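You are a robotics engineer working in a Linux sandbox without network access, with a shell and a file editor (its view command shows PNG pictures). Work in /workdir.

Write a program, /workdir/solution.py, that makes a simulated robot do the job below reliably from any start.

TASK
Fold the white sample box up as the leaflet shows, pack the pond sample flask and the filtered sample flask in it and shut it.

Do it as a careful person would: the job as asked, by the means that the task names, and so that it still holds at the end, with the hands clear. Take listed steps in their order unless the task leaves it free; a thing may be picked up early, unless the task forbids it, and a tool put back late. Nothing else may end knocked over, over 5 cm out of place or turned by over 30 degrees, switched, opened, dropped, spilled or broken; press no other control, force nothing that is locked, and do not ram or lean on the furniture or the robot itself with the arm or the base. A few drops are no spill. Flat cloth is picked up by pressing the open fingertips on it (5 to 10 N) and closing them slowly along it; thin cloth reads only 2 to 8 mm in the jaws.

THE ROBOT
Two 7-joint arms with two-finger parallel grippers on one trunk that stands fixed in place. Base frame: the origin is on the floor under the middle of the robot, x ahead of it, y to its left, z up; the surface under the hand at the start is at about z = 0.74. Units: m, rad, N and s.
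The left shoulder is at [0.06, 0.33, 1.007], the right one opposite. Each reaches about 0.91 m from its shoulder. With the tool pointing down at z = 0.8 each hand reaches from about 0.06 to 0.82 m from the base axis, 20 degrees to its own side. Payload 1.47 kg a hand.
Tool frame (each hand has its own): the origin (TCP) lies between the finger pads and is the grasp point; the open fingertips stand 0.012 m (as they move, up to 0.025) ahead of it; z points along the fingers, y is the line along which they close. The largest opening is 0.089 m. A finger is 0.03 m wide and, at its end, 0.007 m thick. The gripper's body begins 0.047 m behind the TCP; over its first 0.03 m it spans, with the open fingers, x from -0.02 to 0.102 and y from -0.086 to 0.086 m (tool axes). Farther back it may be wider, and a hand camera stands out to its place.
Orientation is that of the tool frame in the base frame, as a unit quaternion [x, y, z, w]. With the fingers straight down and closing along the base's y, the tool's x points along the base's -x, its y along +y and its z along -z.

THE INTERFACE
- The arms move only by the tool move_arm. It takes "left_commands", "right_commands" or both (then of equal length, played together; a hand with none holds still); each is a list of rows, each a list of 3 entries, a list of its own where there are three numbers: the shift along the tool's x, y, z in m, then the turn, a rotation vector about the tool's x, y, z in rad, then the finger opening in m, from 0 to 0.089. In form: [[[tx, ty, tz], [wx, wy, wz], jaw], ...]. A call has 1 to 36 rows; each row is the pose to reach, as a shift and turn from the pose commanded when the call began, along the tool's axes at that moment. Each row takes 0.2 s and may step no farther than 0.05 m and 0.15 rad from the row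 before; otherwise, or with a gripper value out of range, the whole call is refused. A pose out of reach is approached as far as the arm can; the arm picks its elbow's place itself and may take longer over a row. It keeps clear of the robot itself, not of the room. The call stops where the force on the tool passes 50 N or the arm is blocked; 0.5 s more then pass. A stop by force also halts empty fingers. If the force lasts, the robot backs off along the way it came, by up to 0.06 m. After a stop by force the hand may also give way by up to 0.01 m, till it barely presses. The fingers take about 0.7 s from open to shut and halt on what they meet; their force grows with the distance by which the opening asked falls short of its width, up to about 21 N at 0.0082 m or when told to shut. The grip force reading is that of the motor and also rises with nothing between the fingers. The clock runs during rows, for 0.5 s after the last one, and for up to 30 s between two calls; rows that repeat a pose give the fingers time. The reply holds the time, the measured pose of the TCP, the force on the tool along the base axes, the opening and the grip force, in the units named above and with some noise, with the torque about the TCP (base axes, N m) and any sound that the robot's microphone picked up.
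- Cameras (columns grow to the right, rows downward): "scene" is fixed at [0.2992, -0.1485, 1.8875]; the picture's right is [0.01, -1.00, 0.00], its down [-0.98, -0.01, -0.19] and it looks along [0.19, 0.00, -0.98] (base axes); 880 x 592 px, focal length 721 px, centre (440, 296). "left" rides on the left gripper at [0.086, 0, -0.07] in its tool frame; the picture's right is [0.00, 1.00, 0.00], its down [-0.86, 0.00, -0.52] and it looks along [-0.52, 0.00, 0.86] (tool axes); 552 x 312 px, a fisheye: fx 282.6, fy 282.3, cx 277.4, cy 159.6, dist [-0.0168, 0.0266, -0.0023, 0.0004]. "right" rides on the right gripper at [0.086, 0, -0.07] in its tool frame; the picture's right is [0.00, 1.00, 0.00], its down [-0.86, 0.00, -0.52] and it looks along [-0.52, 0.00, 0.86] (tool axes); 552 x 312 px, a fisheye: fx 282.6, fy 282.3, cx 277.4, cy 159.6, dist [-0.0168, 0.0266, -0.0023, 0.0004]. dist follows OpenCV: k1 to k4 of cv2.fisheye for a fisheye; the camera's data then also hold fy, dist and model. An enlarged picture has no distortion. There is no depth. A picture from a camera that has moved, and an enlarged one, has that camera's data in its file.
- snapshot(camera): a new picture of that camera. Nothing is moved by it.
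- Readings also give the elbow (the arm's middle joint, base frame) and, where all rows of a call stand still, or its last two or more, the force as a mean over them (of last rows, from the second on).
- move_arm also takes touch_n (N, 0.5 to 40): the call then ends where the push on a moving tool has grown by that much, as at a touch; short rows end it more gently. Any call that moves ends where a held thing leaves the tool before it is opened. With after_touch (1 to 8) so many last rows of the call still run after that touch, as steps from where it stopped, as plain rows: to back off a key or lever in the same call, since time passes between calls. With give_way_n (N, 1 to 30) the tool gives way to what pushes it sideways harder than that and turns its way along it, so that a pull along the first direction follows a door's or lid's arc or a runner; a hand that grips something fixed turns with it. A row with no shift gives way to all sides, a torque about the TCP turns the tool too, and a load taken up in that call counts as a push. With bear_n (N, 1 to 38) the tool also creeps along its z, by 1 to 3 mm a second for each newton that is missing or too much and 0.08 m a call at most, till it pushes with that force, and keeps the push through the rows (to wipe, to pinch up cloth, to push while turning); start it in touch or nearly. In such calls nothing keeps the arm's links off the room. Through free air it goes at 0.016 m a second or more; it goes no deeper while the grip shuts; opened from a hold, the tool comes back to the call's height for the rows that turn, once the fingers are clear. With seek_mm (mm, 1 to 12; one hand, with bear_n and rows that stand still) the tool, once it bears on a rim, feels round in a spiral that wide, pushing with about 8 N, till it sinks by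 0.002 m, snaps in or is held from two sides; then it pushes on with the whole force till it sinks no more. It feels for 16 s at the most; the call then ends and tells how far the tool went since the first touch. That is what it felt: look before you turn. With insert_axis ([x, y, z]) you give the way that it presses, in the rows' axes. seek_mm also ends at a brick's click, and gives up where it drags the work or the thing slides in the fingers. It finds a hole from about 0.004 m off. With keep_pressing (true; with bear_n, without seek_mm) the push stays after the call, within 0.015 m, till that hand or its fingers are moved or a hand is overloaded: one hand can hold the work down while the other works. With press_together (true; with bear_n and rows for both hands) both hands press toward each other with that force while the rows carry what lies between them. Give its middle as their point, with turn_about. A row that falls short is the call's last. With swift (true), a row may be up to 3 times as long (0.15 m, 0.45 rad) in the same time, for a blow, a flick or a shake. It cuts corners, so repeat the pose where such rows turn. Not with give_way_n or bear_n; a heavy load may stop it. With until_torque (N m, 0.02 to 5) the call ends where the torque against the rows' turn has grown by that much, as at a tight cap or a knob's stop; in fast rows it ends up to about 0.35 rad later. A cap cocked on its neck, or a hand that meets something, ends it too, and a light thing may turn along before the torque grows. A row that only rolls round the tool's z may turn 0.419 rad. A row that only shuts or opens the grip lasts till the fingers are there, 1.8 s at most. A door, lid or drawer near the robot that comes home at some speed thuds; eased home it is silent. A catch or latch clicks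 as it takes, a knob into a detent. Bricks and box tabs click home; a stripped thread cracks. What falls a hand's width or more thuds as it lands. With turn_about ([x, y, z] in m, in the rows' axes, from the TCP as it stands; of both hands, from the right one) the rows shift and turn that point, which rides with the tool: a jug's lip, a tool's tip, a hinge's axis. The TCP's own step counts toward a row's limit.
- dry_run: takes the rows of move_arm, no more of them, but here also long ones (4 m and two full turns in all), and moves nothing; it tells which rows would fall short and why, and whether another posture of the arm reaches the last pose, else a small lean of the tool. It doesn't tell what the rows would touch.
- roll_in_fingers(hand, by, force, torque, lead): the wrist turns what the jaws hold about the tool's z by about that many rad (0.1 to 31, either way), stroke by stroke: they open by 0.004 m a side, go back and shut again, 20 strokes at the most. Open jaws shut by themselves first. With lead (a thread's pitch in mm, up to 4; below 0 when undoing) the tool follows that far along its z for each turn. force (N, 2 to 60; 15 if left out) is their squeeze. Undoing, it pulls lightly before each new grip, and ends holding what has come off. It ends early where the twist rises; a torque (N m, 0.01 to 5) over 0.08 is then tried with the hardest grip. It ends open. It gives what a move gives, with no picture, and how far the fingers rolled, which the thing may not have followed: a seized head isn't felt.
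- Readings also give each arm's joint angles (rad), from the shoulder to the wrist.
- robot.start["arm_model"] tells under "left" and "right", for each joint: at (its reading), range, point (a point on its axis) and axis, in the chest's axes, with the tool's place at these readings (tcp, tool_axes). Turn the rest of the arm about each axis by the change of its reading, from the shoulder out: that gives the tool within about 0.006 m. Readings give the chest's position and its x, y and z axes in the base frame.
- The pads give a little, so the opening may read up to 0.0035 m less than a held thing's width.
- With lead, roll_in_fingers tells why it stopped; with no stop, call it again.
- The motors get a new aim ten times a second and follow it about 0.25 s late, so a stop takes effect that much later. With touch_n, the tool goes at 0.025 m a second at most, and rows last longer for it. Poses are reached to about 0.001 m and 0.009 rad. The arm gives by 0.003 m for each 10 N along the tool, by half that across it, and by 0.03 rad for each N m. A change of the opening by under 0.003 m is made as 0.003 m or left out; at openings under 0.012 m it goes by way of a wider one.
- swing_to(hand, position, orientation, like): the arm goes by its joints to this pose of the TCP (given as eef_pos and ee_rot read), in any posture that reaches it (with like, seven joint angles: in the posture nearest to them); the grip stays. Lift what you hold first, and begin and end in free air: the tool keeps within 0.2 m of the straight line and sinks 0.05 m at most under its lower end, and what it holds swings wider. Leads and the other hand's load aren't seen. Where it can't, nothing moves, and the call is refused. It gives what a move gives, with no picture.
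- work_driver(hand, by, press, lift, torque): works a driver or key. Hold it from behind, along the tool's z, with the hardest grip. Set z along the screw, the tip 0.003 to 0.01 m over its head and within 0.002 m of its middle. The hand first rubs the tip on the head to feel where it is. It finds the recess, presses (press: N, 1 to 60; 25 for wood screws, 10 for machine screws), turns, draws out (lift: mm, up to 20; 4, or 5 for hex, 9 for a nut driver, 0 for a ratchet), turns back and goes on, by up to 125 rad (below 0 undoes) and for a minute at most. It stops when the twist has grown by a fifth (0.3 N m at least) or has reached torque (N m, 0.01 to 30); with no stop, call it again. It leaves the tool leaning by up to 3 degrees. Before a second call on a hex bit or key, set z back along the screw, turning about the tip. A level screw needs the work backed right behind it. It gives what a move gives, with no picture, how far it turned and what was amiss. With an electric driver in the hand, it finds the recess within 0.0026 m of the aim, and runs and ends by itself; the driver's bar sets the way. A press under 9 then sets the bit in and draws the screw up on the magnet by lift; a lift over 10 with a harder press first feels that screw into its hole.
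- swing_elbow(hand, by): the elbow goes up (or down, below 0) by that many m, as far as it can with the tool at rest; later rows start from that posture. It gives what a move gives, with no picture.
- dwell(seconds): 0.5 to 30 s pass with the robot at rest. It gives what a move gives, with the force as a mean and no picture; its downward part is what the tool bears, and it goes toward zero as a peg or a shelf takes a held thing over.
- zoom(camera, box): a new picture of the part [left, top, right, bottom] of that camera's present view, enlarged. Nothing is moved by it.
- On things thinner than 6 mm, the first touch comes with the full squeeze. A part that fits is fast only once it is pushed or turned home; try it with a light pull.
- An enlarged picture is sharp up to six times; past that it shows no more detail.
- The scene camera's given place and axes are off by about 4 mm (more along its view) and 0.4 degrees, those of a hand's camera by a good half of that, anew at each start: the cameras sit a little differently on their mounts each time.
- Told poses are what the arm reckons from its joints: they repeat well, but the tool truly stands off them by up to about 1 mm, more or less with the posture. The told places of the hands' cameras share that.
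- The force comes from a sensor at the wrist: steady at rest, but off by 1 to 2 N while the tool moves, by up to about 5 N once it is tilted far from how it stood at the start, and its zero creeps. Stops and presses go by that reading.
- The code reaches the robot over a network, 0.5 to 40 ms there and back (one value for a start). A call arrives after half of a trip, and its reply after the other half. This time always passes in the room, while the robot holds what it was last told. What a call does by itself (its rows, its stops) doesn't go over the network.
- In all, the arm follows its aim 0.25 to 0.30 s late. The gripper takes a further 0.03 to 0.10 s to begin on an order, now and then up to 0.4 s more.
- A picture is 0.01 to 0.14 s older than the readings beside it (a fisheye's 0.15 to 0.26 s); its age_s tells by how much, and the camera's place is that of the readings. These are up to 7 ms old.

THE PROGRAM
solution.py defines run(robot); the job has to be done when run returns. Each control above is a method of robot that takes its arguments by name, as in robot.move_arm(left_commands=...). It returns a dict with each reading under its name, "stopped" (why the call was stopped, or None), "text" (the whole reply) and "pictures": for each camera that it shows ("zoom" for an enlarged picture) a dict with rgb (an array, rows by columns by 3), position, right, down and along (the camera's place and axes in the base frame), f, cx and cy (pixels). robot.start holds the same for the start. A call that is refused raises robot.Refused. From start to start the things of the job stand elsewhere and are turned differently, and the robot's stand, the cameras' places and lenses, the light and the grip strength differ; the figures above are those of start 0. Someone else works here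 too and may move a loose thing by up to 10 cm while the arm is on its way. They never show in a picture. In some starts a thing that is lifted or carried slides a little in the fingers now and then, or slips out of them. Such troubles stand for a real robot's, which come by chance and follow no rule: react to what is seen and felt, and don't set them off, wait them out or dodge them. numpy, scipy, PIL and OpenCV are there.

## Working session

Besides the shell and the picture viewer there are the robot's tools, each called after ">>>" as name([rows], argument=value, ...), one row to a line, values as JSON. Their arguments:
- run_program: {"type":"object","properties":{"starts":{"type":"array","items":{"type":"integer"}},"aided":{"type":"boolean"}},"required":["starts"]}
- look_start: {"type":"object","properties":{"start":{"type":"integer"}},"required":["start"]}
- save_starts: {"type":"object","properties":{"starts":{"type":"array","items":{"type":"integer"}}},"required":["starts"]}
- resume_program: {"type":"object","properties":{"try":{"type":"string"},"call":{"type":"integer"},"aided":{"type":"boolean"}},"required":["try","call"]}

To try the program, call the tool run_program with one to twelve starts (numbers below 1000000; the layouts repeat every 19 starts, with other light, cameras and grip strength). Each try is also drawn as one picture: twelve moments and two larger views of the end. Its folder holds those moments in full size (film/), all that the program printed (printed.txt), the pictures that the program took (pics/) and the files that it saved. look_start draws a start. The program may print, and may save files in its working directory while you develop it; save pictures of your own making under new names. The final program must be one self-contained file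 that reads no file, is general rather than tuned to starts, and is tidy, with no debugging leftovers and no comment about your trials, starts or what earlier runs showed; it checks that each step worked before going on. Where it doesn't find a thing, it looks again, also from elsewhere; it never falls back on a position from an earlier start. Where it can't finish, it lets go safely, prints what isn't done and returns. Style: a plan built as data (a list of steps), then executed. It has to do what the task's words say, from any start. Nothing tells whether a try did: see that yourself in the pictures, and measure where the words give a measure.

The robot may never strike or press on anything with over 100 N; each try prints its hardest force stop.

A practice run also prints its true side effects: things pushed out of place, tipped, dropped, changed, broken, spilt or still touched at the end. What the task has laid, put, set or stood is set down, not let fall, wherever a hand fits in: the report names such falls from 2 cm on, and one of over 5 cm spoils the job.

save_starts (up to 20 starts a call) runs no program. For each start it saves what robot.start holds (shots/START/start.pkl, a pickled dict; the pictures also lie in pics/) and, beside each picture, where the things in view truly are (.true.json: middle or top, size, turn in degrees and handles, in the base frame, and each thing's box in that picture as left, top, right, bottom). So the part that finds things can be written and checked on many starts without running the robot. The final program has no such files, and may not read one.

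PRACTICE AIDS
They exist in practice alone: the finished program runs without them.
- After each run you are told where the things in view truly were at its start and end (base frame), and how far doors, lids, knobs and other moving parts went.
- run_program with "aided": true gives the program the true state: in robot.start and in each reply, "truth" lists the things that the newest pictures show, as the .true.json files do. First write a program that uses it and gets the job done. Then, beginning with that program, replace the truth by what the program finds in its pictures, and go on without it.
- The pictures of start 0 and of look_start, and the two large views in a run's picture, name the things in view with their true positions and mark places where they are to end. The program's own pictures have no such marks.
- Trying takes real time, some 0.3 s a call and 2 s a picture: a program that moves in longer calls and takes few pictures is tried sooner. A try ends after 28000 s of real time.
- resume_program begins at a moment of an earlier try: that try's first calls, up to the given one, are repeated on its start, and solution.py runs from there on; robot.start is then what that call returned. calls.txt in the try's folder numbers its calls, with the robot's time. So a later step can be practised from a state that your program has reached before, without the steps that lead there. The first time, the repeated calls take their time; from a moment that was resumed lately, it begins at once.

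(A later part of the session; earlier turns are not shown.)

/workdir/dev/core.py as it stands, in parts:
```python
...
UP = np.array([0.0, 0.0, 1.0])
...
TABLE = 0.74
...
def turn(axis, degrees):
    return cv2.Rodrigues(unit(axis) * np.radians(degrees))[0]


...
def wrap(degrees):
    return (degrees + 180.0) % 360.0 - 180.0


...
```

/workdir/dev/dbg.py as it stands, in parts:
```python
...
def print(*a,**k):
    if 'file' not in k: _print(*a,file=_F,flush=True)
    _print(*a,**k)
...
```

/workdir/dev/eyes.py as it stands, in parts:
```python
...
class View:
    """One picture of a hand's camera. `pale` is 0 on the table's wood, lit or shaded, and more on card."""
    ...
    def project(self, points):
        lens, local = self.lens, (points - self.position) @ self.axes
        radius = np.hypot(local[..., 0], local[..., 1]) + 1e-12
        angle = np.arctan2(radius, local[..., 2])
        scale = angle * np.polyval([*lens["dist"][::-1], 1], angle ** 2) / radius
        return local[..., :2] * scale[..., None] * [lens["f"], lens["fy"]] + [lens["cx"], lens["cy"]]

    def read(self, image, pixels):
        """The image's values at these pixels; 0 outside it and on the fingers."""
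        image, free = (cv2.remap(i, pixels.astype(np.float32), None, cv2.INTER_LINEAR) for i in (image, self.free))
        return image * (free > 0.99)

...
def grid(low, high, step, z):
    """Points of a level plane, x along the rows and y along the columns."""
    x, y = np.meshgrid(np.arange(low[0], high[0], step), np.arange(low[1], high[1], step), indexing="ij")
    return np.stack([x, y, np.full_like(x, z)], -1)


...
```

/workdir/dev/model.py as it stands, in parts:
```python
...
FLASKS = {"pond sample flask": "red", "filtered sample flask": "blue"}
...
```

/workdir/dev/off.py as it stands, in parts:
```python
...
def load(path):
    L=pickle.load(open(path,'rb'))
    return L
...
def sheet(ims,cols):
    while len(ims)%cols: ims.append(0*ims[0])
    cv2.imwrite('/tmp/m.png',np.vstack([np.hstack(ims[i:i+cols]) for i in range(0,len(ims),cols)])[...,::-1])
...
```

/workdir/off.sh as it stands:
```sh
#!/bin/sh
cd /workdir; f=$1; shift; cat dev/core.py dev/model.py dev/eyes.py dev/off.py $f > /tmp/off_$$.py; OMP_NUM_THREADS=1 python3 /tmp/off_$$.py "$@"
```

>>> run_program(starts=[1007,1008,1014,1023,1024,1025], aided=false)

```text
start 1007: the program ran to its end; ended at 925 s after 476 calls; force stops 0; side effects: none; picture: runs/063_start1007/film.png
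truly, at the start (base frame, m): white sample box middle [0.472, -0.168, 0.741], turned -164.0 degrees; pond sample flask middle [0.606, 0.139, 0.749], turned -68.0 degrees; white sample box inside top [0.473, -0.17, 0.743], turned -164.0 degrees; filtered sample flask middle [0.662, -0.021, 0.749], turned 106.0 degrees; white sample box right back ear middle [0.387, -0.294, 0.741], turned to 0.0 degrees (shut 90.0, open 0.0); white sample box back wall middle [0.5, -0.266, 0.741], turned to -0.0 degrees (shut 90.0, open 0.0); white sample box right side middle [0.36, -0.2, 0.741], turned to -0.0 degrees (shut 90.0, open 0.0); white sample box inner wall middle [0.427, -0.008, 0.741], turned to -0.0 degrees (shut 90.0, open 0.0); white sample box right lid wing middle [0.426, -0.389, 0.741], turned to 0.0 degrees (shut 90.0, open 0.0); white sample box lid middle [0.526, -0.358, 0.741], turned to -0.0 degrees (shut 90.0, open 0.0); white sample box wall top middle [0.436, -0.039, 0.741], turned to -0.0 degrees (shut 90.0, open 0.0); white sample box right front ear middle [0.334, -0.106, 0.741], turned to -0.0 degrees (shut 90.0, open 0.0); white sample box front wall middle [0.445, -0.071, 0.741], turned to -0.0 degrees (shut 90.0, open 0.0); white sample box left back ear middle [0.61, -0.231, 0.741], turned to 0.0 degrees (shut 90.0, open 0.0); white sample box left side middle [0.584, -0.137, 0.741], turned to -0.0 degrees (shut 90.0, open 0.0); white sample box left front ear middle [0.557, -0.043, 0.741], turned to -0.0 degrees (shut 90.0, open 0.0)
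truly, at the end (base frame, m): white sample box middle [0.448, -0.079, 0.741], turned 180.0 degrees; white sample box wall top middle [0.448, -0.01, 0.801], turned to 82.6 degrees (shut 90.0, open 0.0); white sample box lid middle [0.448, -0.083, 0.8], turned to 90.5 degrees (shut 90.0, open 0.0); white sample box lid flap middle [0.448, -0.017, 0.774], turned to 89.7 degrees (shut 90.0, open 0.0); white sample box inner wall middle [0.448, -0.014, 0.772], turned to 96.7 degrees (shut 90.0, open 0.0); white sample box front wall middle [0.448, -0.007, 0.771], turned to 89.6 degrees (shut 90.0, open 0.0); white sample box right lid wing middle [0.365, -0.08, 0.778], turned to 88.2 degrees (shut 90.0, open 0.0); white sample box right side middle [0.361, -0.078, 0.771], turned to 89.3 degrees (shut 90.0, open 0.0); white sample box left side middle [0.535, -0.079, 0.771], turned to 89.3 degrees (shut 90.0, open 0.0); white sample box back wall middle [0.447, -0.15, 0.771], turned to 90.1 degrees (shut 90.0, open 0.0)
truly, parts that move: white sample box right back ear turns from 90 (shut) to 0 (open) degrees: 0 at the start, -10.5 to 146.5 on the way, 89.7 at the end; white sample box back wall turns from 90 (shut) to 0 (open) degrees: -0 at the start, -4.5 to 90.4 on the way, 90.1 at the end; white sample box right side turns from 90 (shut) to 0 (open) degrees: -0 at the start, -0.1 to 139.9 on the way, 89.3 at the end; white sample box inner wall turns from 90 (shut) to 0 (open) degrees: -0 at the start, -0 to 124.7 on the way, 96.7 at the end; white sample box right lid wing turns from 90 (shut) to 0 (open) degrees: 0 at the start, -0.4 to 143 on the way, 88.2 at the end; white sample box lid turns from 90 (shut) to 0 (open) degrees: -0 at the start, -0.6 to 90.5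 on the way, 90.5 at the end; white sample box wall top turns from 90 (shut) to 0 (open) degrees: -0 at the start, -0.2 to 84.7 on the way, 82.6 at the end; white sample box right front ear turns from 90 (shut) to 0 (open) degrees: -0 at the start, -10.6 to 153.6 on the way, 89.6 at the end
The box is folded and shut, with both flasks in it.

start 1008: the program ran to its end; ended at 940 s after 470 calls; force stops 0; side effects: none; picture: runs/063_start1008/film.png
truly, at the start (base frame, m): white sample box middle [0.579, -0.028, 0.741], turned 144.0 degrees; pond sample flask middle [0.485, 0.226, 0.749], turned 130.0 degrees; white sample box inside top [0.578, -0.03, 0.743], turned 144.0 degrees; filtered sample flask middle [0.749, 0.177, 0.749], turned -43.0 degrees; white sample box right front ear middle [0.541, 0.119, 0.741], turned to -0.0 degrees (shut 90.0, open 0.0); white sample box lid middle [0.464, -0.189, 0.741], turned to -0.0 degrees (shut 90.0, open 0.0); white sample box right lid wing middle [0.378, -0.131, 0.741], turned to 0.0 degrees (shut 90.0, open 0.0); white sample box back wall middle [0.52, -0.111, 0.741], turned to -0.0 degrees (shut 90.0, open 0.0); white sample box lid flap middle [0.411, -0.263, 0.741], turned to -0.0 degrees (shut 90.0, open 0.0); white sample box right side middle [0.484, 0.039, 0.741], turned to -0.0 degrees (shut 90.0, open 0.0); white sample box right back ear middle [0.428, -0.04, 0.741], turned to 0.0 degrees (shut 90.0, open 0.0); white sample box left lid wing middle [0.547, -0.252, 0.741], turned to 0.0 degrees (shut 90.0, open 0.0); white sample box left back ear middle [0.616, -0.175, 0.741], turned to 0.0 degrees (shut 90.0, open 0.0); white sample box inner wall middle [0.675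, 0.107, 0.741], turned to -0.0 degrees (shut 90.0, open 0.0); white sample box wall top middle [0.657, 0.081, 0.741], turned to -0.0 degrees (shut 90.0, open 0.0); white sample box front wall middle [0.638, 0.054, 0.741], turned to -0.0 degrees (shut 90.0, open 0.0)
truly, at the end (base frame, m): white sample box middle [0.504, -0.048, 0.741], turned 180.0 degrees; white sample box wall top middle [0.504, 0.02, 0.801], turned to 84.4 degrees (shut 90.0, open 0.0); white sample box lid middle [0.504, -0.055, 0.8], turned to 91.9 degrees (shut 90.0, open 0.0); white sample box lid flap middle [0.504, 0.012, 0.775], turned to 88.1 degrees (shut 90.0, open 0.0); white sample box inner wall middle [0.504, 0.016, 0.772], turned to 94.9 degrees (shut 90.0, open 0.0); white sample box front wall middle [0.504, 0.023, 0.771], turned to 89.5 degrees (shut 90.0, open 0.0); white sample box right lid wing middle [0.421, -0.051, 0.778], turned to 88.2 degrees (shut 90.0, open 0.0); white sample box right side middle [0.417, -0.048, 0.771], turned to 89.3 degrees (shut 90.0, open 0.0); white sample box left side middle [0.591, -0.049, 0.771], turned to 89.3 degrees (shut 90.0, open 0.0); white sample box back wall middle [0.503, -0.121, 0.771], turned to 88.6 degrees (shut 90.0, open 0.0)
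truly, parts that move: white sample box right front ear turns from 90 (shut) to 0 (open) degrees: -0 at the start, -11 to 146.9 on the way, 89.6 at the end; white sample box lid turns from 90 (shut) to 0 (open) degrees: -0 at the start, -0.7 to 91.9 on the way, 91.9 at the end; white sample box right lid wing turns from 90 (shut) to 0 (open) degrees: 0 at the start, -0.3 to 142.1 on the way, 88.2 at the end; white sample box back wall turns from 90 (shut) to 0 (open) degrees: -0 at the start, -1.3 to 90.4 on the way, 88.6 at the end; white sample box lid flap turns from 90 (shut) to 0 (open) degrees: -0 at the start, -0 to 113.1 on the way, 88.1 at the end; white sample box right side turns from 90 (shut) to 0 (open) degrees: -0 at the start, -0.1 to 140.1 on the way, 89.3 at the end; white sample box right back ear turns from 90 (shut) to 0 (open) degrees: 0 at the start, -11 to 146.3 on the way, 90.7 at the end; white sample box left lid wing turns from 90 (shut) to 0 (open) degrees: 0 at the start, 0 to 150.3 on the way, 89.4 at the end
The box is folded and shut, with both flasks in it.

start 1014: the program ran to its end; ended at 912 s after 461 calls; force stops 0; side effects: none; picture: runs/063_start1014/film.png
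truly, at the start (base frame, m): white sample box middle [0.51, -0.201, 0.741], turned -152.0 degrees; pond sample flask middle [0.517, 0.107, 0.749], turned 128.0 degrees; white sample box inside top [0.51, -0.202, 0.743], turned -152.0 degrees; filtered sample flask middle [0.629, 0.042, 0.749], turned 58.0 degrees; white sample box right side middle [0.407, -0.256, 0.741], turned to -0.0 degrees (shut 90.0, open 0.0); white sample box right back ear middle [0.453, -0.342, 0.741], turned to 0.0 degrees (shut 90.0, open 0.0); white sample box right front ear middle [0.361, -0.17, 0.741], turned to -0.0 degrees (shut 90.0, open 0.0); white sample box back wall middle [0.557, -0.29, 0.741], turned to -0.0 degrees (shut 90.0, open 0.0); white sample box front wall middle [0.462, -0.112, 0.741], turned to -0.0 degrees (shut 90.0, open 0.0); white sample box wall top middle [0.446, -0.083, 0.741], turned to -0.0 degrees (shut 90.0, open 0.0); white sample box right lid wing middle [0.513, -0.427, 0.741], turned to 0.0 degrees (shut 90.0, open 0.0); white sample box inner wall middle [0.431, -0.054, 0.741], turned to -0.0 degrees (shut 90.0, open 0.0); white sample box lid middle [0.603, -0.375, 0.741], turned to -0.0 degrees (shut 90.0, open 0.0); white sample box left side middle [0.612, -0.146, 0.741], turned to -0.0 degrees (shut 90.0, open 0.0); white sample box left back ear middle [0.658, -0.232, 0.741], turned to 0.0 degrees (shut 90.0, open 0.0); white sample box left front ear middle [0.566, -0.06, 0.741], turned to -0.0 degrees (shut 90.0, open 0.0)
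truly, at the end (base frame, m): white sample box wall top middle [0.46, -0.01, 0.801], turned to 86.4 degrees (shut 90.0, open 0.0); white sample box lid middle [0.459, -0.083, 0.8], turned to 90.7 degrees (shut 90.0, open 0.0); white sample box lid flap middle [0.46, -0.017, 0.774], turned to 89.5 degrees (shut 90.0, open 0.0); white sample box inner wall middle [0.46, -0.013, 0.772], turned to 92.9 degrees (shut 90.0, open 0.0); white sample box front wall middle [0.46, -0.006, 0.771], turned to 89.5 degrees (shut 90.0, open 0.0); white sample box right lid wing middle [0.377, -0.079, 0.778], turned to 88.2 degrees (shut 90.0, open 0.0); white sample box right side middle [0.372, -0.077, 0.771], turned to 89.3 degrees (shut 90.0, open 0.0); white sample box left side middle [0.546, -0.079, 0.771], turned to 89.3 degrees (shut 90.0, open 0.0); white sample box back wall middle [0.458, -0.15, 0.771], turned to 89.8 degrees (shut 90.0, open 0.0); box leaflet middle [0.825, -0.143, 0.873], turned -86.0 degrees
truly, parts that move: white sample box right side turns from 90 (shut) to 0 (open) degrees: -0 at the start, -0.1 to 140.6 on the way, 89.3 at the end; white sample box right back ear turns from 90 (shut) to 0 (open) degrees: 0 at the start, -12 to 146.9 on the way, 89.6 at the end; white sample box right front ear turns from 90 (shut) to 0 (open) degrees: -0 at the start, -12 to 145.6 on the way, 89.6 at the end; white sample box back wall turns from 90 (shut) to 0 (open) degrees: -0 at the start, -1.3 to 90.4 on the way, 89.8 at the end; white sample box front wall turns from 90 (shut) to 0 (open) degrees: -0 at the start, -1.7 to 90.5 on the way, 89.5 at the end; white sample box wall top turns from 90 (shut) to 0 (open) degrees: -0 at the start, -0.5 to 88.8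 on the way, 86.4 at the end; white sample box right lid wing turns from 90 (shut) to 0 (open) degrees: 0 at the start, 0 to 141.9 on the way, 88.2 at the end; white sample box inner wall turns from 90 (shut) to 0 (open) degrees: -0 at the start, -0 to 124.3 on the way, 92.9 at the end
The box is folded and shut, with both flasks in it.

start 1023: the program ran to its end; ended at 929 s after 462 calls; force stops 0; side effects: none; picture: runs/063_start1023/film.png
truly, at the start (base frame, m): white sample box middle [0.556, -0.119, 0.741], turned 180.0 degrees; pond sample flask middle [0.41, 0.19, 0.749], turned -91.0 degrees; white sample box inside top [0.556, -0.121, 0.743], turned 180.0 degrees; filtered sample flask middle [0.585, 0.193, 0.749], turned -75.0 degrees; white sample box inner wall middle [0.556, 0.047, 0.741], turned to -0.0 degrees (shut 90.0, open 0.0); white sample box right back ear middle [0.439, -0.217, 0.741], turned to 0.0 degrees (shut 90.0, open 0.0); white sample box right side middle [0.439, -0.119, 0.741], turned to -0.0 degrees (shut 90.0, open 0.0); white sample box wall top middle [0.556, 0.015, 0.741], turned to -0.0 degrees (shut 90.0, open 0.0); white sample box back wall middle [0.555, -0.221, 0.741], turned to -0.0 degrees (shut 90.0, open 0.0); white sample box right lid wing middle [0.451, -0.32, 0.741], turned to 0.0 degrees (shut 90.0, open 0.0); white sample box right front ear middle [0.44, -0.022, 0.741], turned to -0.0 degrees (shut 90.0, open 0.0); white sample box front wall middle [0.556, -0.018, 0.741], turned to -0.0 degrees (shut 90.0, open 0.0); white sample box lid middle [0.555, -0.317, 0.741], turned to -0.0 degrees (shut 90.0, open 0.0); white sample box left back ear middle [0.671, -0.217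, 0.741], turned to 0.0 degrees (shut 90.0, open 0.0); white sample box left front ear middle [0.672, -0.022, 0.741], turned to -0.0 degrees (shut 90.0, open 0.0); white sample box left side middle [0.672, -0.12, 0.741], turned to -0.0 degrees (shut 90.0, open 0.0)
truly, at the end (base frame, m): white sample box wall top middle [0.461, -0.012, 0.801], turned to 85.8 degrees (shut 90.0, open 0.0); white sample box lid middle [0.46, -0.085, 0.799], turned to 91.0 degrees (shut 90.0, open 0.0); white sample box lid flap middle [0.461, -0.019, 0.773], turned to 89.2 degrees (shut 90.0, open 0.0); white sample box inner wall middle [0.461, -0.016, 0.772], turned to 93.4 degrees (shut 90.0, open 0.0); white sample box front wall middle [0.462, -0.009, 0.771], turned to 89.5 degrees (shut 90.0, open 0.0); white sample box right lid wing middle [0.378, -0.081, 0.777], turned to 88.2 degrees (shut 90.0, open 0.0); white sample box right side middle [0.373, -0.079, 0.771], turned to 89.3 degrees (shut 90.0, open 0.0); white sample box left side middle [0.547, -0.082, 0.771], turned to 89.3 degrees (shut 90.0, open 0.0); white sample box back wall middle [0.459, -0.152, 0.771], turned to 90.0 degrees (shut 90.0, open 0.0); box leaflet middle [0.832, -0.03, 0.873], turned -101.0 degrees
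truly, parts that move: white sample box inner wall turns from 90 (shut) to 0 (open) degrees: -0 at the start, -0 to 123.7 on the way, 93.4 at the end; white sample box right back ear turns from 90 (shut) to 0 (open) degrees: 0 at the start, -11.7 to 146.5 on the way, 89.6 at the end; white sample box right side turns from 90 (shut) to 0 (open) degrees: -0 at the start, -0.1 to 140.5 on the way, 89.3 at the end; white sample box wall top turns from 90 (shut) to 0 (open) degrees: -0 at the start, -0.6 to 88 on the way, 85.8 at the end; white sample box back wall turns from 90 (shut) to 0 (open) degrees: -0 at the start, -1.3 to 90.4 on the way, 90 at the end; white sample box right lid wing turns from 90 (shut) to 0 (open) degrees: 0 at the start, 0 to 142.5 on the way, 88.2 at the end; white sample box right front ear turns from 90 (shut) to 0 (open) degrees: -0 at the start, -11.7 to 145.9 on the way, 89.6 at the end; white sample box front wall turns from 90 (shut) to 0 (open) degrees: -0 at the start, -0.2 to 90.5 on the way, 89.5 at the end
The box is folded and shut, with both flasks in it.

start 1024: the program ran to its end; ended at 944 s after 476 calls; force stops 0; side effects: none; picture: runs/063_start1024/film.png
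truly, at the start (base frame, m): white sample box middle [0.529, -0.062, 0.741], turned -172.0 degrees; pond sample flask middle [0.551, 0.222, 0.749], turned -119.0 degrees; white sample box inside top [0.529, -0.063, 0.743], turned -172.0 degrees; filtered sample flask middle [0.663, 0.163, 0.749], turned -19.0 degrees; white sample box right back ear middle [0.427, -0.174, 0.741], turned to 0.0 degrees (shut 90.0, open 0.0); white sample box right side middle [0.414, -0.077, 0.741], turned to -0.0 degrees (shut 90.0, open 0.0); white sample box right lid wing middle [0.453, -0.275, 0.741], turned to 0.0 degrees (shut 90.0, open 0.0); white sample box back wall middle [0.543, -0.162, 0.741], turned to -0.0 degrees (shut 90.0, open 0.0); white sample box lid middle [0.556, -0.257, 0.741], turned to -0.0 degrees (shut 90.0, open 0.0); white sample box right front ear middle [0.401, 0.019, 0.741], turned to -0.0 degrees (shut 90.0, open 0.0); white sample box lid flap middle [0.568, -0.347, 0.741], turned to -0.0 degrees (shut 90.0, open 0.0); white sample box inner wall middle [0.506, 0.103, 0.741], turned to -0.0 degrees (shut 90.0, open 0.0); white sample box front wall middle [0.515, 0.039, 0.741], turned to -0.0 degrees (shut 90.0, open 0.0); white sample box left back ear middle [0.657, -0.143, 0.741], turned to 0.0 degrees (shut 90.0, open 0.0); white sample box left lid wing middle [0.659, -0.246, 0.741], turned to 0.0 degrees (shut 90.0, open 0.0); white sample box left side middle [0.644, -0.046, 0.741], turned to -0.0 degrees (shut 90.0, open 0.0)
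truly, at the end (base frame, m): white sample box middle [0.451, -0.08, 0.741], turned 179.0 degrees; white sample box wall top middle [0.452, -0.011, 0.801], turned to 86.7 degrees (shut 90.0, open 0.0); white sample box lid middle [0.451, -0.085, 0.8], turned to 91.1 degrees (shut 90.0, open 0.0); white sample box lid flap middle [0.452, -0.019, 0.775], turned to 88.9 degrees (shut 90.0, open 0.0); white sample box inner wall middle [0.452, -0.015, 0.772], turned to 92.6 degrees (shut 90.0, open 0.0); white sample box front wall middle [0.452, -0.008, 0.771], turned to 89.5 degrees (shut 90.0, open 0.0); white sample box right lid wing middle [0.368, -0.081, 0.778], turned to 88.2 degrees (shut 90.0, open 0.0); white sample box right side middle [0.364, -0.078, 0.771], turned to 89.3 degrees (shut 90.0, open 0.0); white sample box left side middle [0.538, -0.081, 0.771], turned to 89.3 degrees (shut 90.0, open 0.0); white sample box back wall middle [0.45, -0.152, 0.771], turned to 89.2 degrees (shut 90.0, open 0.0)
truly, parts that move: white sample box right back ear turns from 90 (shut) to 0 (open) degrees: 0 at the start, -11.5 to 153.6 on the way, 90.3 at the end; white sample box right side turns from 90 (shut) to 0 (open) degrees: -0 at the start, -0.2 to 140.4 on the way, 89.3 at the end; white sample box right lid wing turns from 90 (shut) to 0 (open) degrees: 0 at the start, -0.3 to 142.2 on the way, 88.2 at the end; white sample box back wall turns from 90 (shut) to 0 (open) degrees: -0 at the start, -1.9 to 90.4 on the way, 89.2 at the end; white sample box lid turns from 90 (shut) to 0 (open) degrees: -0 at the start, -0.6 to 91.1 on the way, 91.1 at the end; white sample box right front ear turns from 90 (shut) to 0 (open) degrees: -0 at the start, -11.5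 to 145.7 on the way, 89.6 at the end; white sample box lid flap turns from 90 (shut) to 0 (open) degrees: -0 at the start, -0 to 113.7 on the way, 88.9 at the end; white sample box inner wall turns from 90 (shut) to 0 (open) degrees: -0 at the start, -0 to 123.9 on the way, 92.6 at the end
The box is folded and shut, with both flasks in it.

start 1025: the program ran to its end; ended at 918 s after 469 calls; force stops 0; side effects: none; picture: runs/063_start1025/film.png
truly, at the start (base frame, m): white sample box middle [0.616, -0.218, 0.741], turned -177.0 degrees; pond sample flask middle [0.501, 0.155, 0.749], turned -98.0 degrees; white sample box inside top [0.616, -0.22, 0.743], turned -177.0 degrees; filtered sample flask middle [0.7, 0.105, 0.749], turned 33.0 degrees; white sample box right side middle [0.5, -0.225, 0.741], turned to -0.0 degrees (shut 90.0, open 0.0); white sample box right front ear middle [0.495, -0.127, 0.741], turned to -0.0 degrees (shut 90.0, open 0.0); white sample box right back ear middle [0.506, -0.322, 0.741], turned to 0.0 degrees (shut 90.0, open 0.0); white sample box front wall middle [0.611, -0.117, 0.741], turned to -0.0 degrees (shut 90.0, open 0.0); white sample box wall top middle [0.609, -0.084, 0.741], turned to -0.0 degrees (shut 90.0, open 0.0); white sample box back wall middle [0.622, -0.32, 0.741], turned to -0.0 degrees (shut 90.0, open 0.0); white sample box right lid wing middle [0.524, -0.425, 0.741], turned to 0.0 degrees (shut 90.0, open 0.0); white sample box inner wall middle [0.607, -0.052, 0.741], turned to -0.0 degrees (shut 90.0, open 0.0); white sample box lid middle [0.627, -0.415, 0.741], turned to 0.0 degrees (shut 90.0, open 0.0); hose cassette middle [0.775, 0.847, 0.764], turned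 -90.0 degrees; white sample box left side middle [0.732, -0.212, 0.741], turned to -0.0 degrees (shut 90.0, open 0.0)
truly, at the end (base frame, m): white sample box wall top middle [0.503, 0.02, 0.801], turned to 86.1 degrees (shut 90.0, open 0.0); white sample box lid middle [0.501, -0.054, 0.8], turned to 91.2 degrees (shut 90.0, open 0.0); white sample box lid flap middle [0.503, 0.012, 0.774], turned to 88.9 degrees (shut 90.0, open 0.0); white sample box inner wall middle [0.503, 0.016, 0.772], turned to 93.2 degrees (shut 90.0, open 0.0); white sample box front wall middle [0.503, 0.023, 0.771], turned to 89.5 degrees (shut 90.0, open 0.0); white sample box right lid wing middle [0.419, -0.049, 0.778], turned to 88.2 degrees (shut 90.0, open 0.0); white sample box right side middle [0.414, -0.047, 0.771], turned to 89.3 degrees (shut 90.0, open 0.0); white sample box left side middle [0.588, -0.051, 0.771], turned to 89.3 degrees (shut 90.0, open 0.0); white sample box back wall middle [0.499, -0.121, 0.771], turned to 89.5 degrees (shut 90.0, open 0.0); box leaflet middle [0.915, -0.304, 0.873], turned -81.0 degrees
truly, parts that move: white sample box right side turns from 90 (shut) to 0 (open) degrees: -0 at the start, -0.2 to 141.4 on the way, 89.3 at the end; white sample box right front ear turns from 90 (shut) to 0 (open) degrees: -0 at the start, -13.6 to 146.1 on the way, 89.6 at the end; white sample box right back ear turns from 90 (shut) to 0 (open) degrees: 0 at the start, -13.6 to 147 on the way, 89.9 at the end; white sample box front wall turns from 90 (shut) to 0 (open) degrees: -0 at the start, -0.2 to 90.5 on the way, 89.5 at the end; white sample box wall top turns from 90 (shut) to 0 (open) degrees: -0 at the start, -0.5 to 88.7 on the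 way, 86.1 at the end; white sample box back wall turns from 90 (shut) to 0 (open) degrees: -0 at the start, -1.3 to 90.4 on the way, 89.5 at the end; white sample box right lid wing turns from 90 (shut) to 0 (open) degrees: 0 at the start, -0.3 to 141.6 on the way, 88.2 at the end; white sample box inner wall turns from 90 (shut) to 0 (open) degrees: -0 at the start, -0 to 125.5 on the way, 93.2 at the end
The box is folded and shut, with both flasks in it.
```

```bash
cd /workdir && cp solution.py old/solution_063.py
for d in runs/063_*; do echo $d; cat $d/printed.txt; done; ls runs/063_start1007 runs/063_start1007/film; ls runs/063_start1007/pics | head -3; ls runs/063_start1007/pics | wc -l
```

```text
runs/063_start1007
The box is folded and shut, with both flasks in it.
runs/063_start1008
The box is folded and shut, with both flasks in it.
runs/063_start1014
The box is folded and shut, with both flasks in it.
runs/063_start1023
The box is folded and shut, with both flasks in it.
runs/063_start1024
The box is folded and shut, with both flasks in it.
runs/063_start1025
The box is folded and shut, with both flasks in it.
runs/063_start1007:
calls.txt
film
film.png
pics
printed.txt
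solution.py

runs/063_start1007/film:
00_0s.png
01_32s.png
02_71s.png
03_109s.png
04_152s.png
05_218s.png
06_275s.png
07_391s.png
08_540s.png
09_676s.png
10_801s.png
11_925s.png
000_left.json
000_left.png
000_right.json
146
```

View /workdir/runs/063_start1007/film.png

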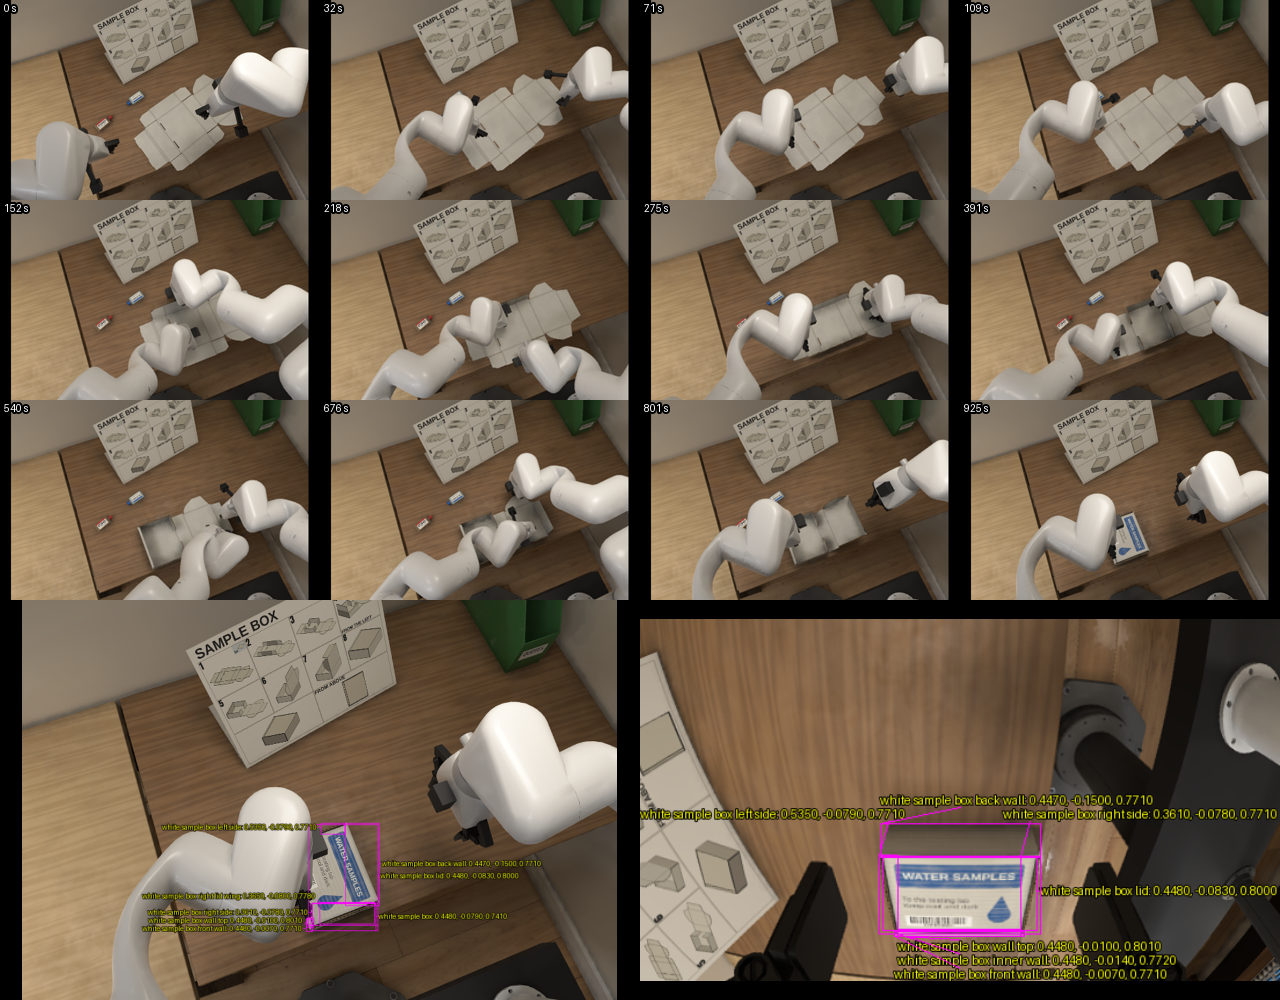

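```bash
cd /workdir; cat dev/e4.py
```

```text
def run(robot):
    b=Bot(robot); c,B=boxpose(robot.start)
    W=lambda x,y,z: c+B@[x,y,z]
    RL=frame(B@[0.25,0.3,-1],x=B@[0,-1,0])
    pl=tip(W(-.07,0,.003),RL)
    RR=frame([0,0,-1],x=B@[1,0,0])
    def T(x,z): return (tip(W(x,0,z),RR,0,x=-.015),RR,0)
    def show(tag):
        print(tag,(B.T@b.force('right')).round(1),angles(robot.snapshot(camera='right')))
    b.go(right=[T(.152,.15),T(.152,.015)])
    b.swing('left',pl+.15*UP,RL); b.go(left=[(pl+.02*UP,RL,0)])
    b.go(left=[(pl-.01*UP,RL,0)],touch_n=4,step=.004)
    b.go(right=[T(.152,-.01)],touch_n=3,step=.003)
    b.go(left=[(None,)]*10,bear_n=30,keep_pressing=True,insert_axis=(RL.T@-UP).tolist())
    p=b.pose('right')[0]-.001*UP
    b.go(right=[(p,),(p+B@[-.008,0,0],)],step=.004)
    for i in range(12):
        b.go(right=[(b.cmd['right'][0]+B@[-.002,0,0],)]*3,sync=False)
        if (B.T@b.force('right'))[0]>13: break
    show('in')
    p=b.cmd['right'][0]; L=.056
    b.go(right=[(p+B@[L*(np.cos(a)-1),0,L*np.sin(a)],) for a in np.radians(np.arange(3,56,3))]+[(None,)]*2,sync=False); show('pivot')
    b.go(right=[(b.cmd['right'][0]+B@[.04,0,.005],)],sync=False,step=.01); show('free')
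    H=.0865-.006
    def A(d):
        a=np.radians(d)
        if d<=90: return T(H+.0595*np.cos(a)+.0015*np.sin(a),max(.003,.0015+.0595*np.sin(a)-.015))
        return T(H+.0445*np.cos(a)+.0015*np.sin(a),.0015+.0445*np.sin(a)-.0015*np.cos(a))
    b.go(right=[T(.155,.05),T(.155,.006)],step=.02)
    a0=20
    for a1,t in ((140,0),(140,0),(140,0),(140,3),(140,6),(140,12),(140,25),(140,30),(140,60)):
        b.go(right=[A(d) for d in np.r_[np.arange(a0,a1,8),a1,a1,a1]],sync=False,step=.01)
        for k in range(0,t,30): b.take(robot.dwell(seconds=min(30,t-k)))
        show(f'held {t}')
        b.go(right=[A(d) for d in np.arange(a1,55,-8)],sync=False,step=.02); show('  rest')
        a0=60
    robot.dwell(seconds=30); show('30s')
```

```bash
cd /workdir && cat > /tmp/u1.py <<'E'
def views(path,idx):
    L=load(path); out=[]
    for i in idx:
        p=dict(L[i]); p['rgb']=cv2.imdecode(p['rgb'],-1)
        out.append((View(p,p['hand'],p['pose'],p['mount']),{t['name']:t for t in p['truth'] or [] if t['name'] in FLASKS}))
    return out
ims=[]
for v,T in views('runs/062_start13/log.pkl',range(-6,0))+views('runs/061_start13/log.pkl',range(2,9)):
    for n,t in T.items():
        c=np.array(t['centre'])
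        pts=grid((-.075,-.075),(.075,.075),.001,0)@turn(UP,t['yaw']).T+[c[0],c[1],TABLE+.014]
        im=np.stack([v.read(ch,v.project(pts)) for ch in cv2.split(v.rgb)],-1).astype(np.uint8)[:150,:150].copy()
        cv2.putText(im,f"{n[:4]} {t['tilt']:.0f}",(2,12),0,.4,(0,255,0))
        ims.append(im)
print(len(ims)); sheet(ims,7)
E
./off.sh /tmp/u1.py
```

```text
26
```

View /tmp/m.png

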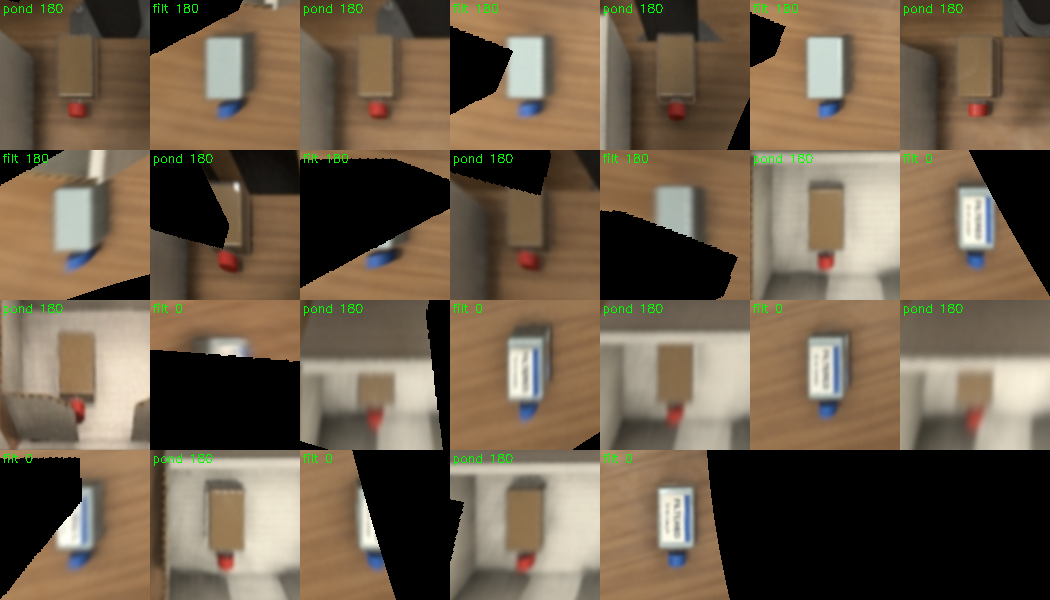

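```bash
cd /workdir && cat > /tmp/u2.py <<'E'
import glob
def views(path,idx=None):
    L=load(path); out=[]
    for i in idx or range(len(L)):
        p=dict(L[i])
        if idx is None and not re.match('find|lay the fl|pack',p['tag']) : continue
        if idx is None and ('seen' in p or 'box and' in p['tag']): continue
        p['rgb']=cv2.imdecode(p['rgb'],-1)
        out.append((View(p,p['hand'],p['pose'],p['mount']),{t['name']:t for t in p['truth'] or [] if t['name'] in FLASKS},f'{path[5:16]}#{i}'))
    return out
def spot2(view, name, low, high, step=0.002):
    red, green, blue = cv2.split(view.rgb / view.wood)
    own, other = (red, green) if FLASKS[name] == "red" else (blue, 1.8 * red)
    colour = np.clip((own - other) / (own + other + 0.3), 0, 0.35) / 0.35
    points = grid(low, high, step, TABLE)
    pixels=view.project(points + UP * 0.018)
    caps, tops = (view.read(colour, view.project(points + UP * z)) for z in (0.011, 0.018))
    hue=view.read(np.log((green+.05)/(red+.05)),pixels)
    hue2=view.read(np.log((blue+.05)/(green+.05)),pixels)
    lum=view.read(np.log(green+.05),pixels)
    best = [(0.0, None, None)]*4
    for yaw in range(0, 360, 6):
        x, y, _ = np.moveaxis(grid((-0.06, -0.06), (0.06 + step / 2,) * 2, step, 0) @ turn(UP, yaw), -1, 0)
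        def contrast(image, part, surround):
            return cv2.filter2D(image, -1, part / part.sum() - surround / surround.sum(), borderType=cv2.BORDER_CONSTANT)
        cap = np.maximum(0,contrast(caps, (abs(x - 0.035) < 0.006) & (abs(y) < 0.008), abs(np.hypot(x - 0.035, y) - 0.017) < 0.003))
        band = contrast(tops, (abs(x + 0.008) < 0.022) & (abs(y - 0.012) < 0.003), (abs(x + 0.008) < 0.028) & (abs(abs(y - 0.012) - 0.009) < 0.003))
        beyond=np.maximum(abs(x+.009)-.031,abs(y)-.018)
        inner=(beyond<0)&(beyond>-.006); outer=(beyond>0)&(beyond<.006)&(x<.02)
        b1=abs(contrast(hue,inner,outer))
        im=np.dstack([hue*4,hue2*2,lum])
        sides=[np.linalg.norm(contrast(im,inner&(s*y>.012),outer&(s*y>.018)),axis=-1) for s in (1,-1)]
        b2=np.minimum(np.minimum(*sides),.5)
        b3=np.linalg.norm(contrast(im[...,:2],inner,outer),axis=-1)
        for k,b in enumerate((band,b1,b2,b3)):
            score = cap * np.maximum(b, 0)
            if score.max() > best[k][0]:
                best[k] = (score.max(), points[np.unravel_index(score.argmax(), score.shape)], yaw)
    return best
for v,T,tag in views('runs/062_start13/log.pkl',range(-6,0))+views('runs/061_start13/log.pkl',range(2,9)):
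    for n,t in T.items():
        c=np.array(t['centre'])
        R=spot2(v,n,c[:2]-.15,c[:2]+.15)
        print(tag,n[:4],int(t['tilt']),' | '.join(f"{s:.3f} {np.linalg.norm((p-c)[:2])*1000:3.0f} {wrap(y-t['yaw']):4.0f}" if s else '-' for s,p,y in R))
E
./off.sh /tmp/u2.py
```

```text
062_start13#-6 pond 180 0.002 120  -90 | 0.027  47  -90 | 0.198   2    0 | 0.113  52   90
062_start13#-6 filt 180 0.054   2    0 | 0.136   2    0 | 0.422   6   -6 | 0.607   2    0
062_start13#-5 pond 180 0.003 138  -90 | 0.031  57 -126 | 0.192   2    0 | 0.136  51   90
062_start13#-5 filt 180 0.032   2    0 | 0.140   6   -6 | 0.415   6   -6 | 0.614   6   -6
062_start13#-4 pond 180 0.006  68  150 | 0.040  64 -180 | 0.310   2    0 | 0.161  64 -180
062_start13#-4 filt 180 0.060   2    0 | 0.163   2    0 | 0.437   6   -6 | 0.718   2    0
062_start13#-3 pond 180 0.006  27  -66 | 0.034  48  -90 | 0.255   0    0 | 0.138   2    0
062_start13#-3 filt 180 0.085  17  -36 | 0.087   2    0 | 0.399   6   -6 | 0.396   2    0
062_start13#-2 pond 180 0.014  46 -108 | 0.072  64 -180 | 0.216  64  174 | 0.290  64 -180
062_start13#-2 filt 180 0.091  23  -54 | 0.063  17  -30 | 0.047  54  -96 | 0.308  20  -36
062_start13#-1 pond 180 0.010  38  -90 | 0.050  63 -156 | 0.254   2    0 | 0.199  63 -156
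062_start13#-1 filt 180 0.002  20 -126 | 0.008  22 -120 | 0.026  32    0 | 0.035  22 -120
061_start13#2 pond 180 0.000 112    7 | 0.055   4    1 | 0.299   4    1 | 0.267   3    1
061_start13#2 filt 0 0.572   2   -1 | 0.166   0   -1 | 0.423   3    5 | 0.752   0   -1
061_start13#3 pond 180 0.006  58 -155 | 0.048   4    1 | 0.259   6    1 | 0.240   4    1
061_start13#3 filt 0 0.003  23  101 | 0.010  25   95 | 0.012  34   71 | 0.046  25   95
061_start13#4 pond 180 0.011  32   25 | 0.041  14    1 | 0.116  14   -5 | 0.167  14    1
061_start13#4 filt 0 0.475   4   -1 | 0.104   4   -1 | 0.378   6   -7 | 0.482   4   -1
061_start13#5 pond 180 0.006  18    1 | 0.061   8   -5 | 0.270   8   -5 | 0.273   8   -5
061_start13#5 filt 0 0.540   2   -1 | 0.135   2   -1 | 0.418   3   -1 | 0.595   2   -1
061_start13#6 pond 180 0.009  22    1 | 0.035  16   -5 | 0.096  14   -5 | 0.140  16   -5
061_start13#6 filt 0 0.365   2   -1 | 0.087   8  -13 | 0.356   6   -7 | 0.401   8  -13
061_start13#7 pond 180 0.000  34   43 | 0.053   6    1 | 0.292   4    1 | 0.254   4    1
061_start13#7 filt 0 0.011  18   23 | 0.072   4    5 | 0.049  12   23 | 0.333   4    5
061_start13#8 pond 180 0.003  14  -17 | 0.069   6   -5 | 0.329   4   -5 | 0.312   6   -5
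061_start13#8 filt 0 0.555   0   -1 | 0.173   0   -1 | 0.443   2    5 | 0.774   0   -1
```

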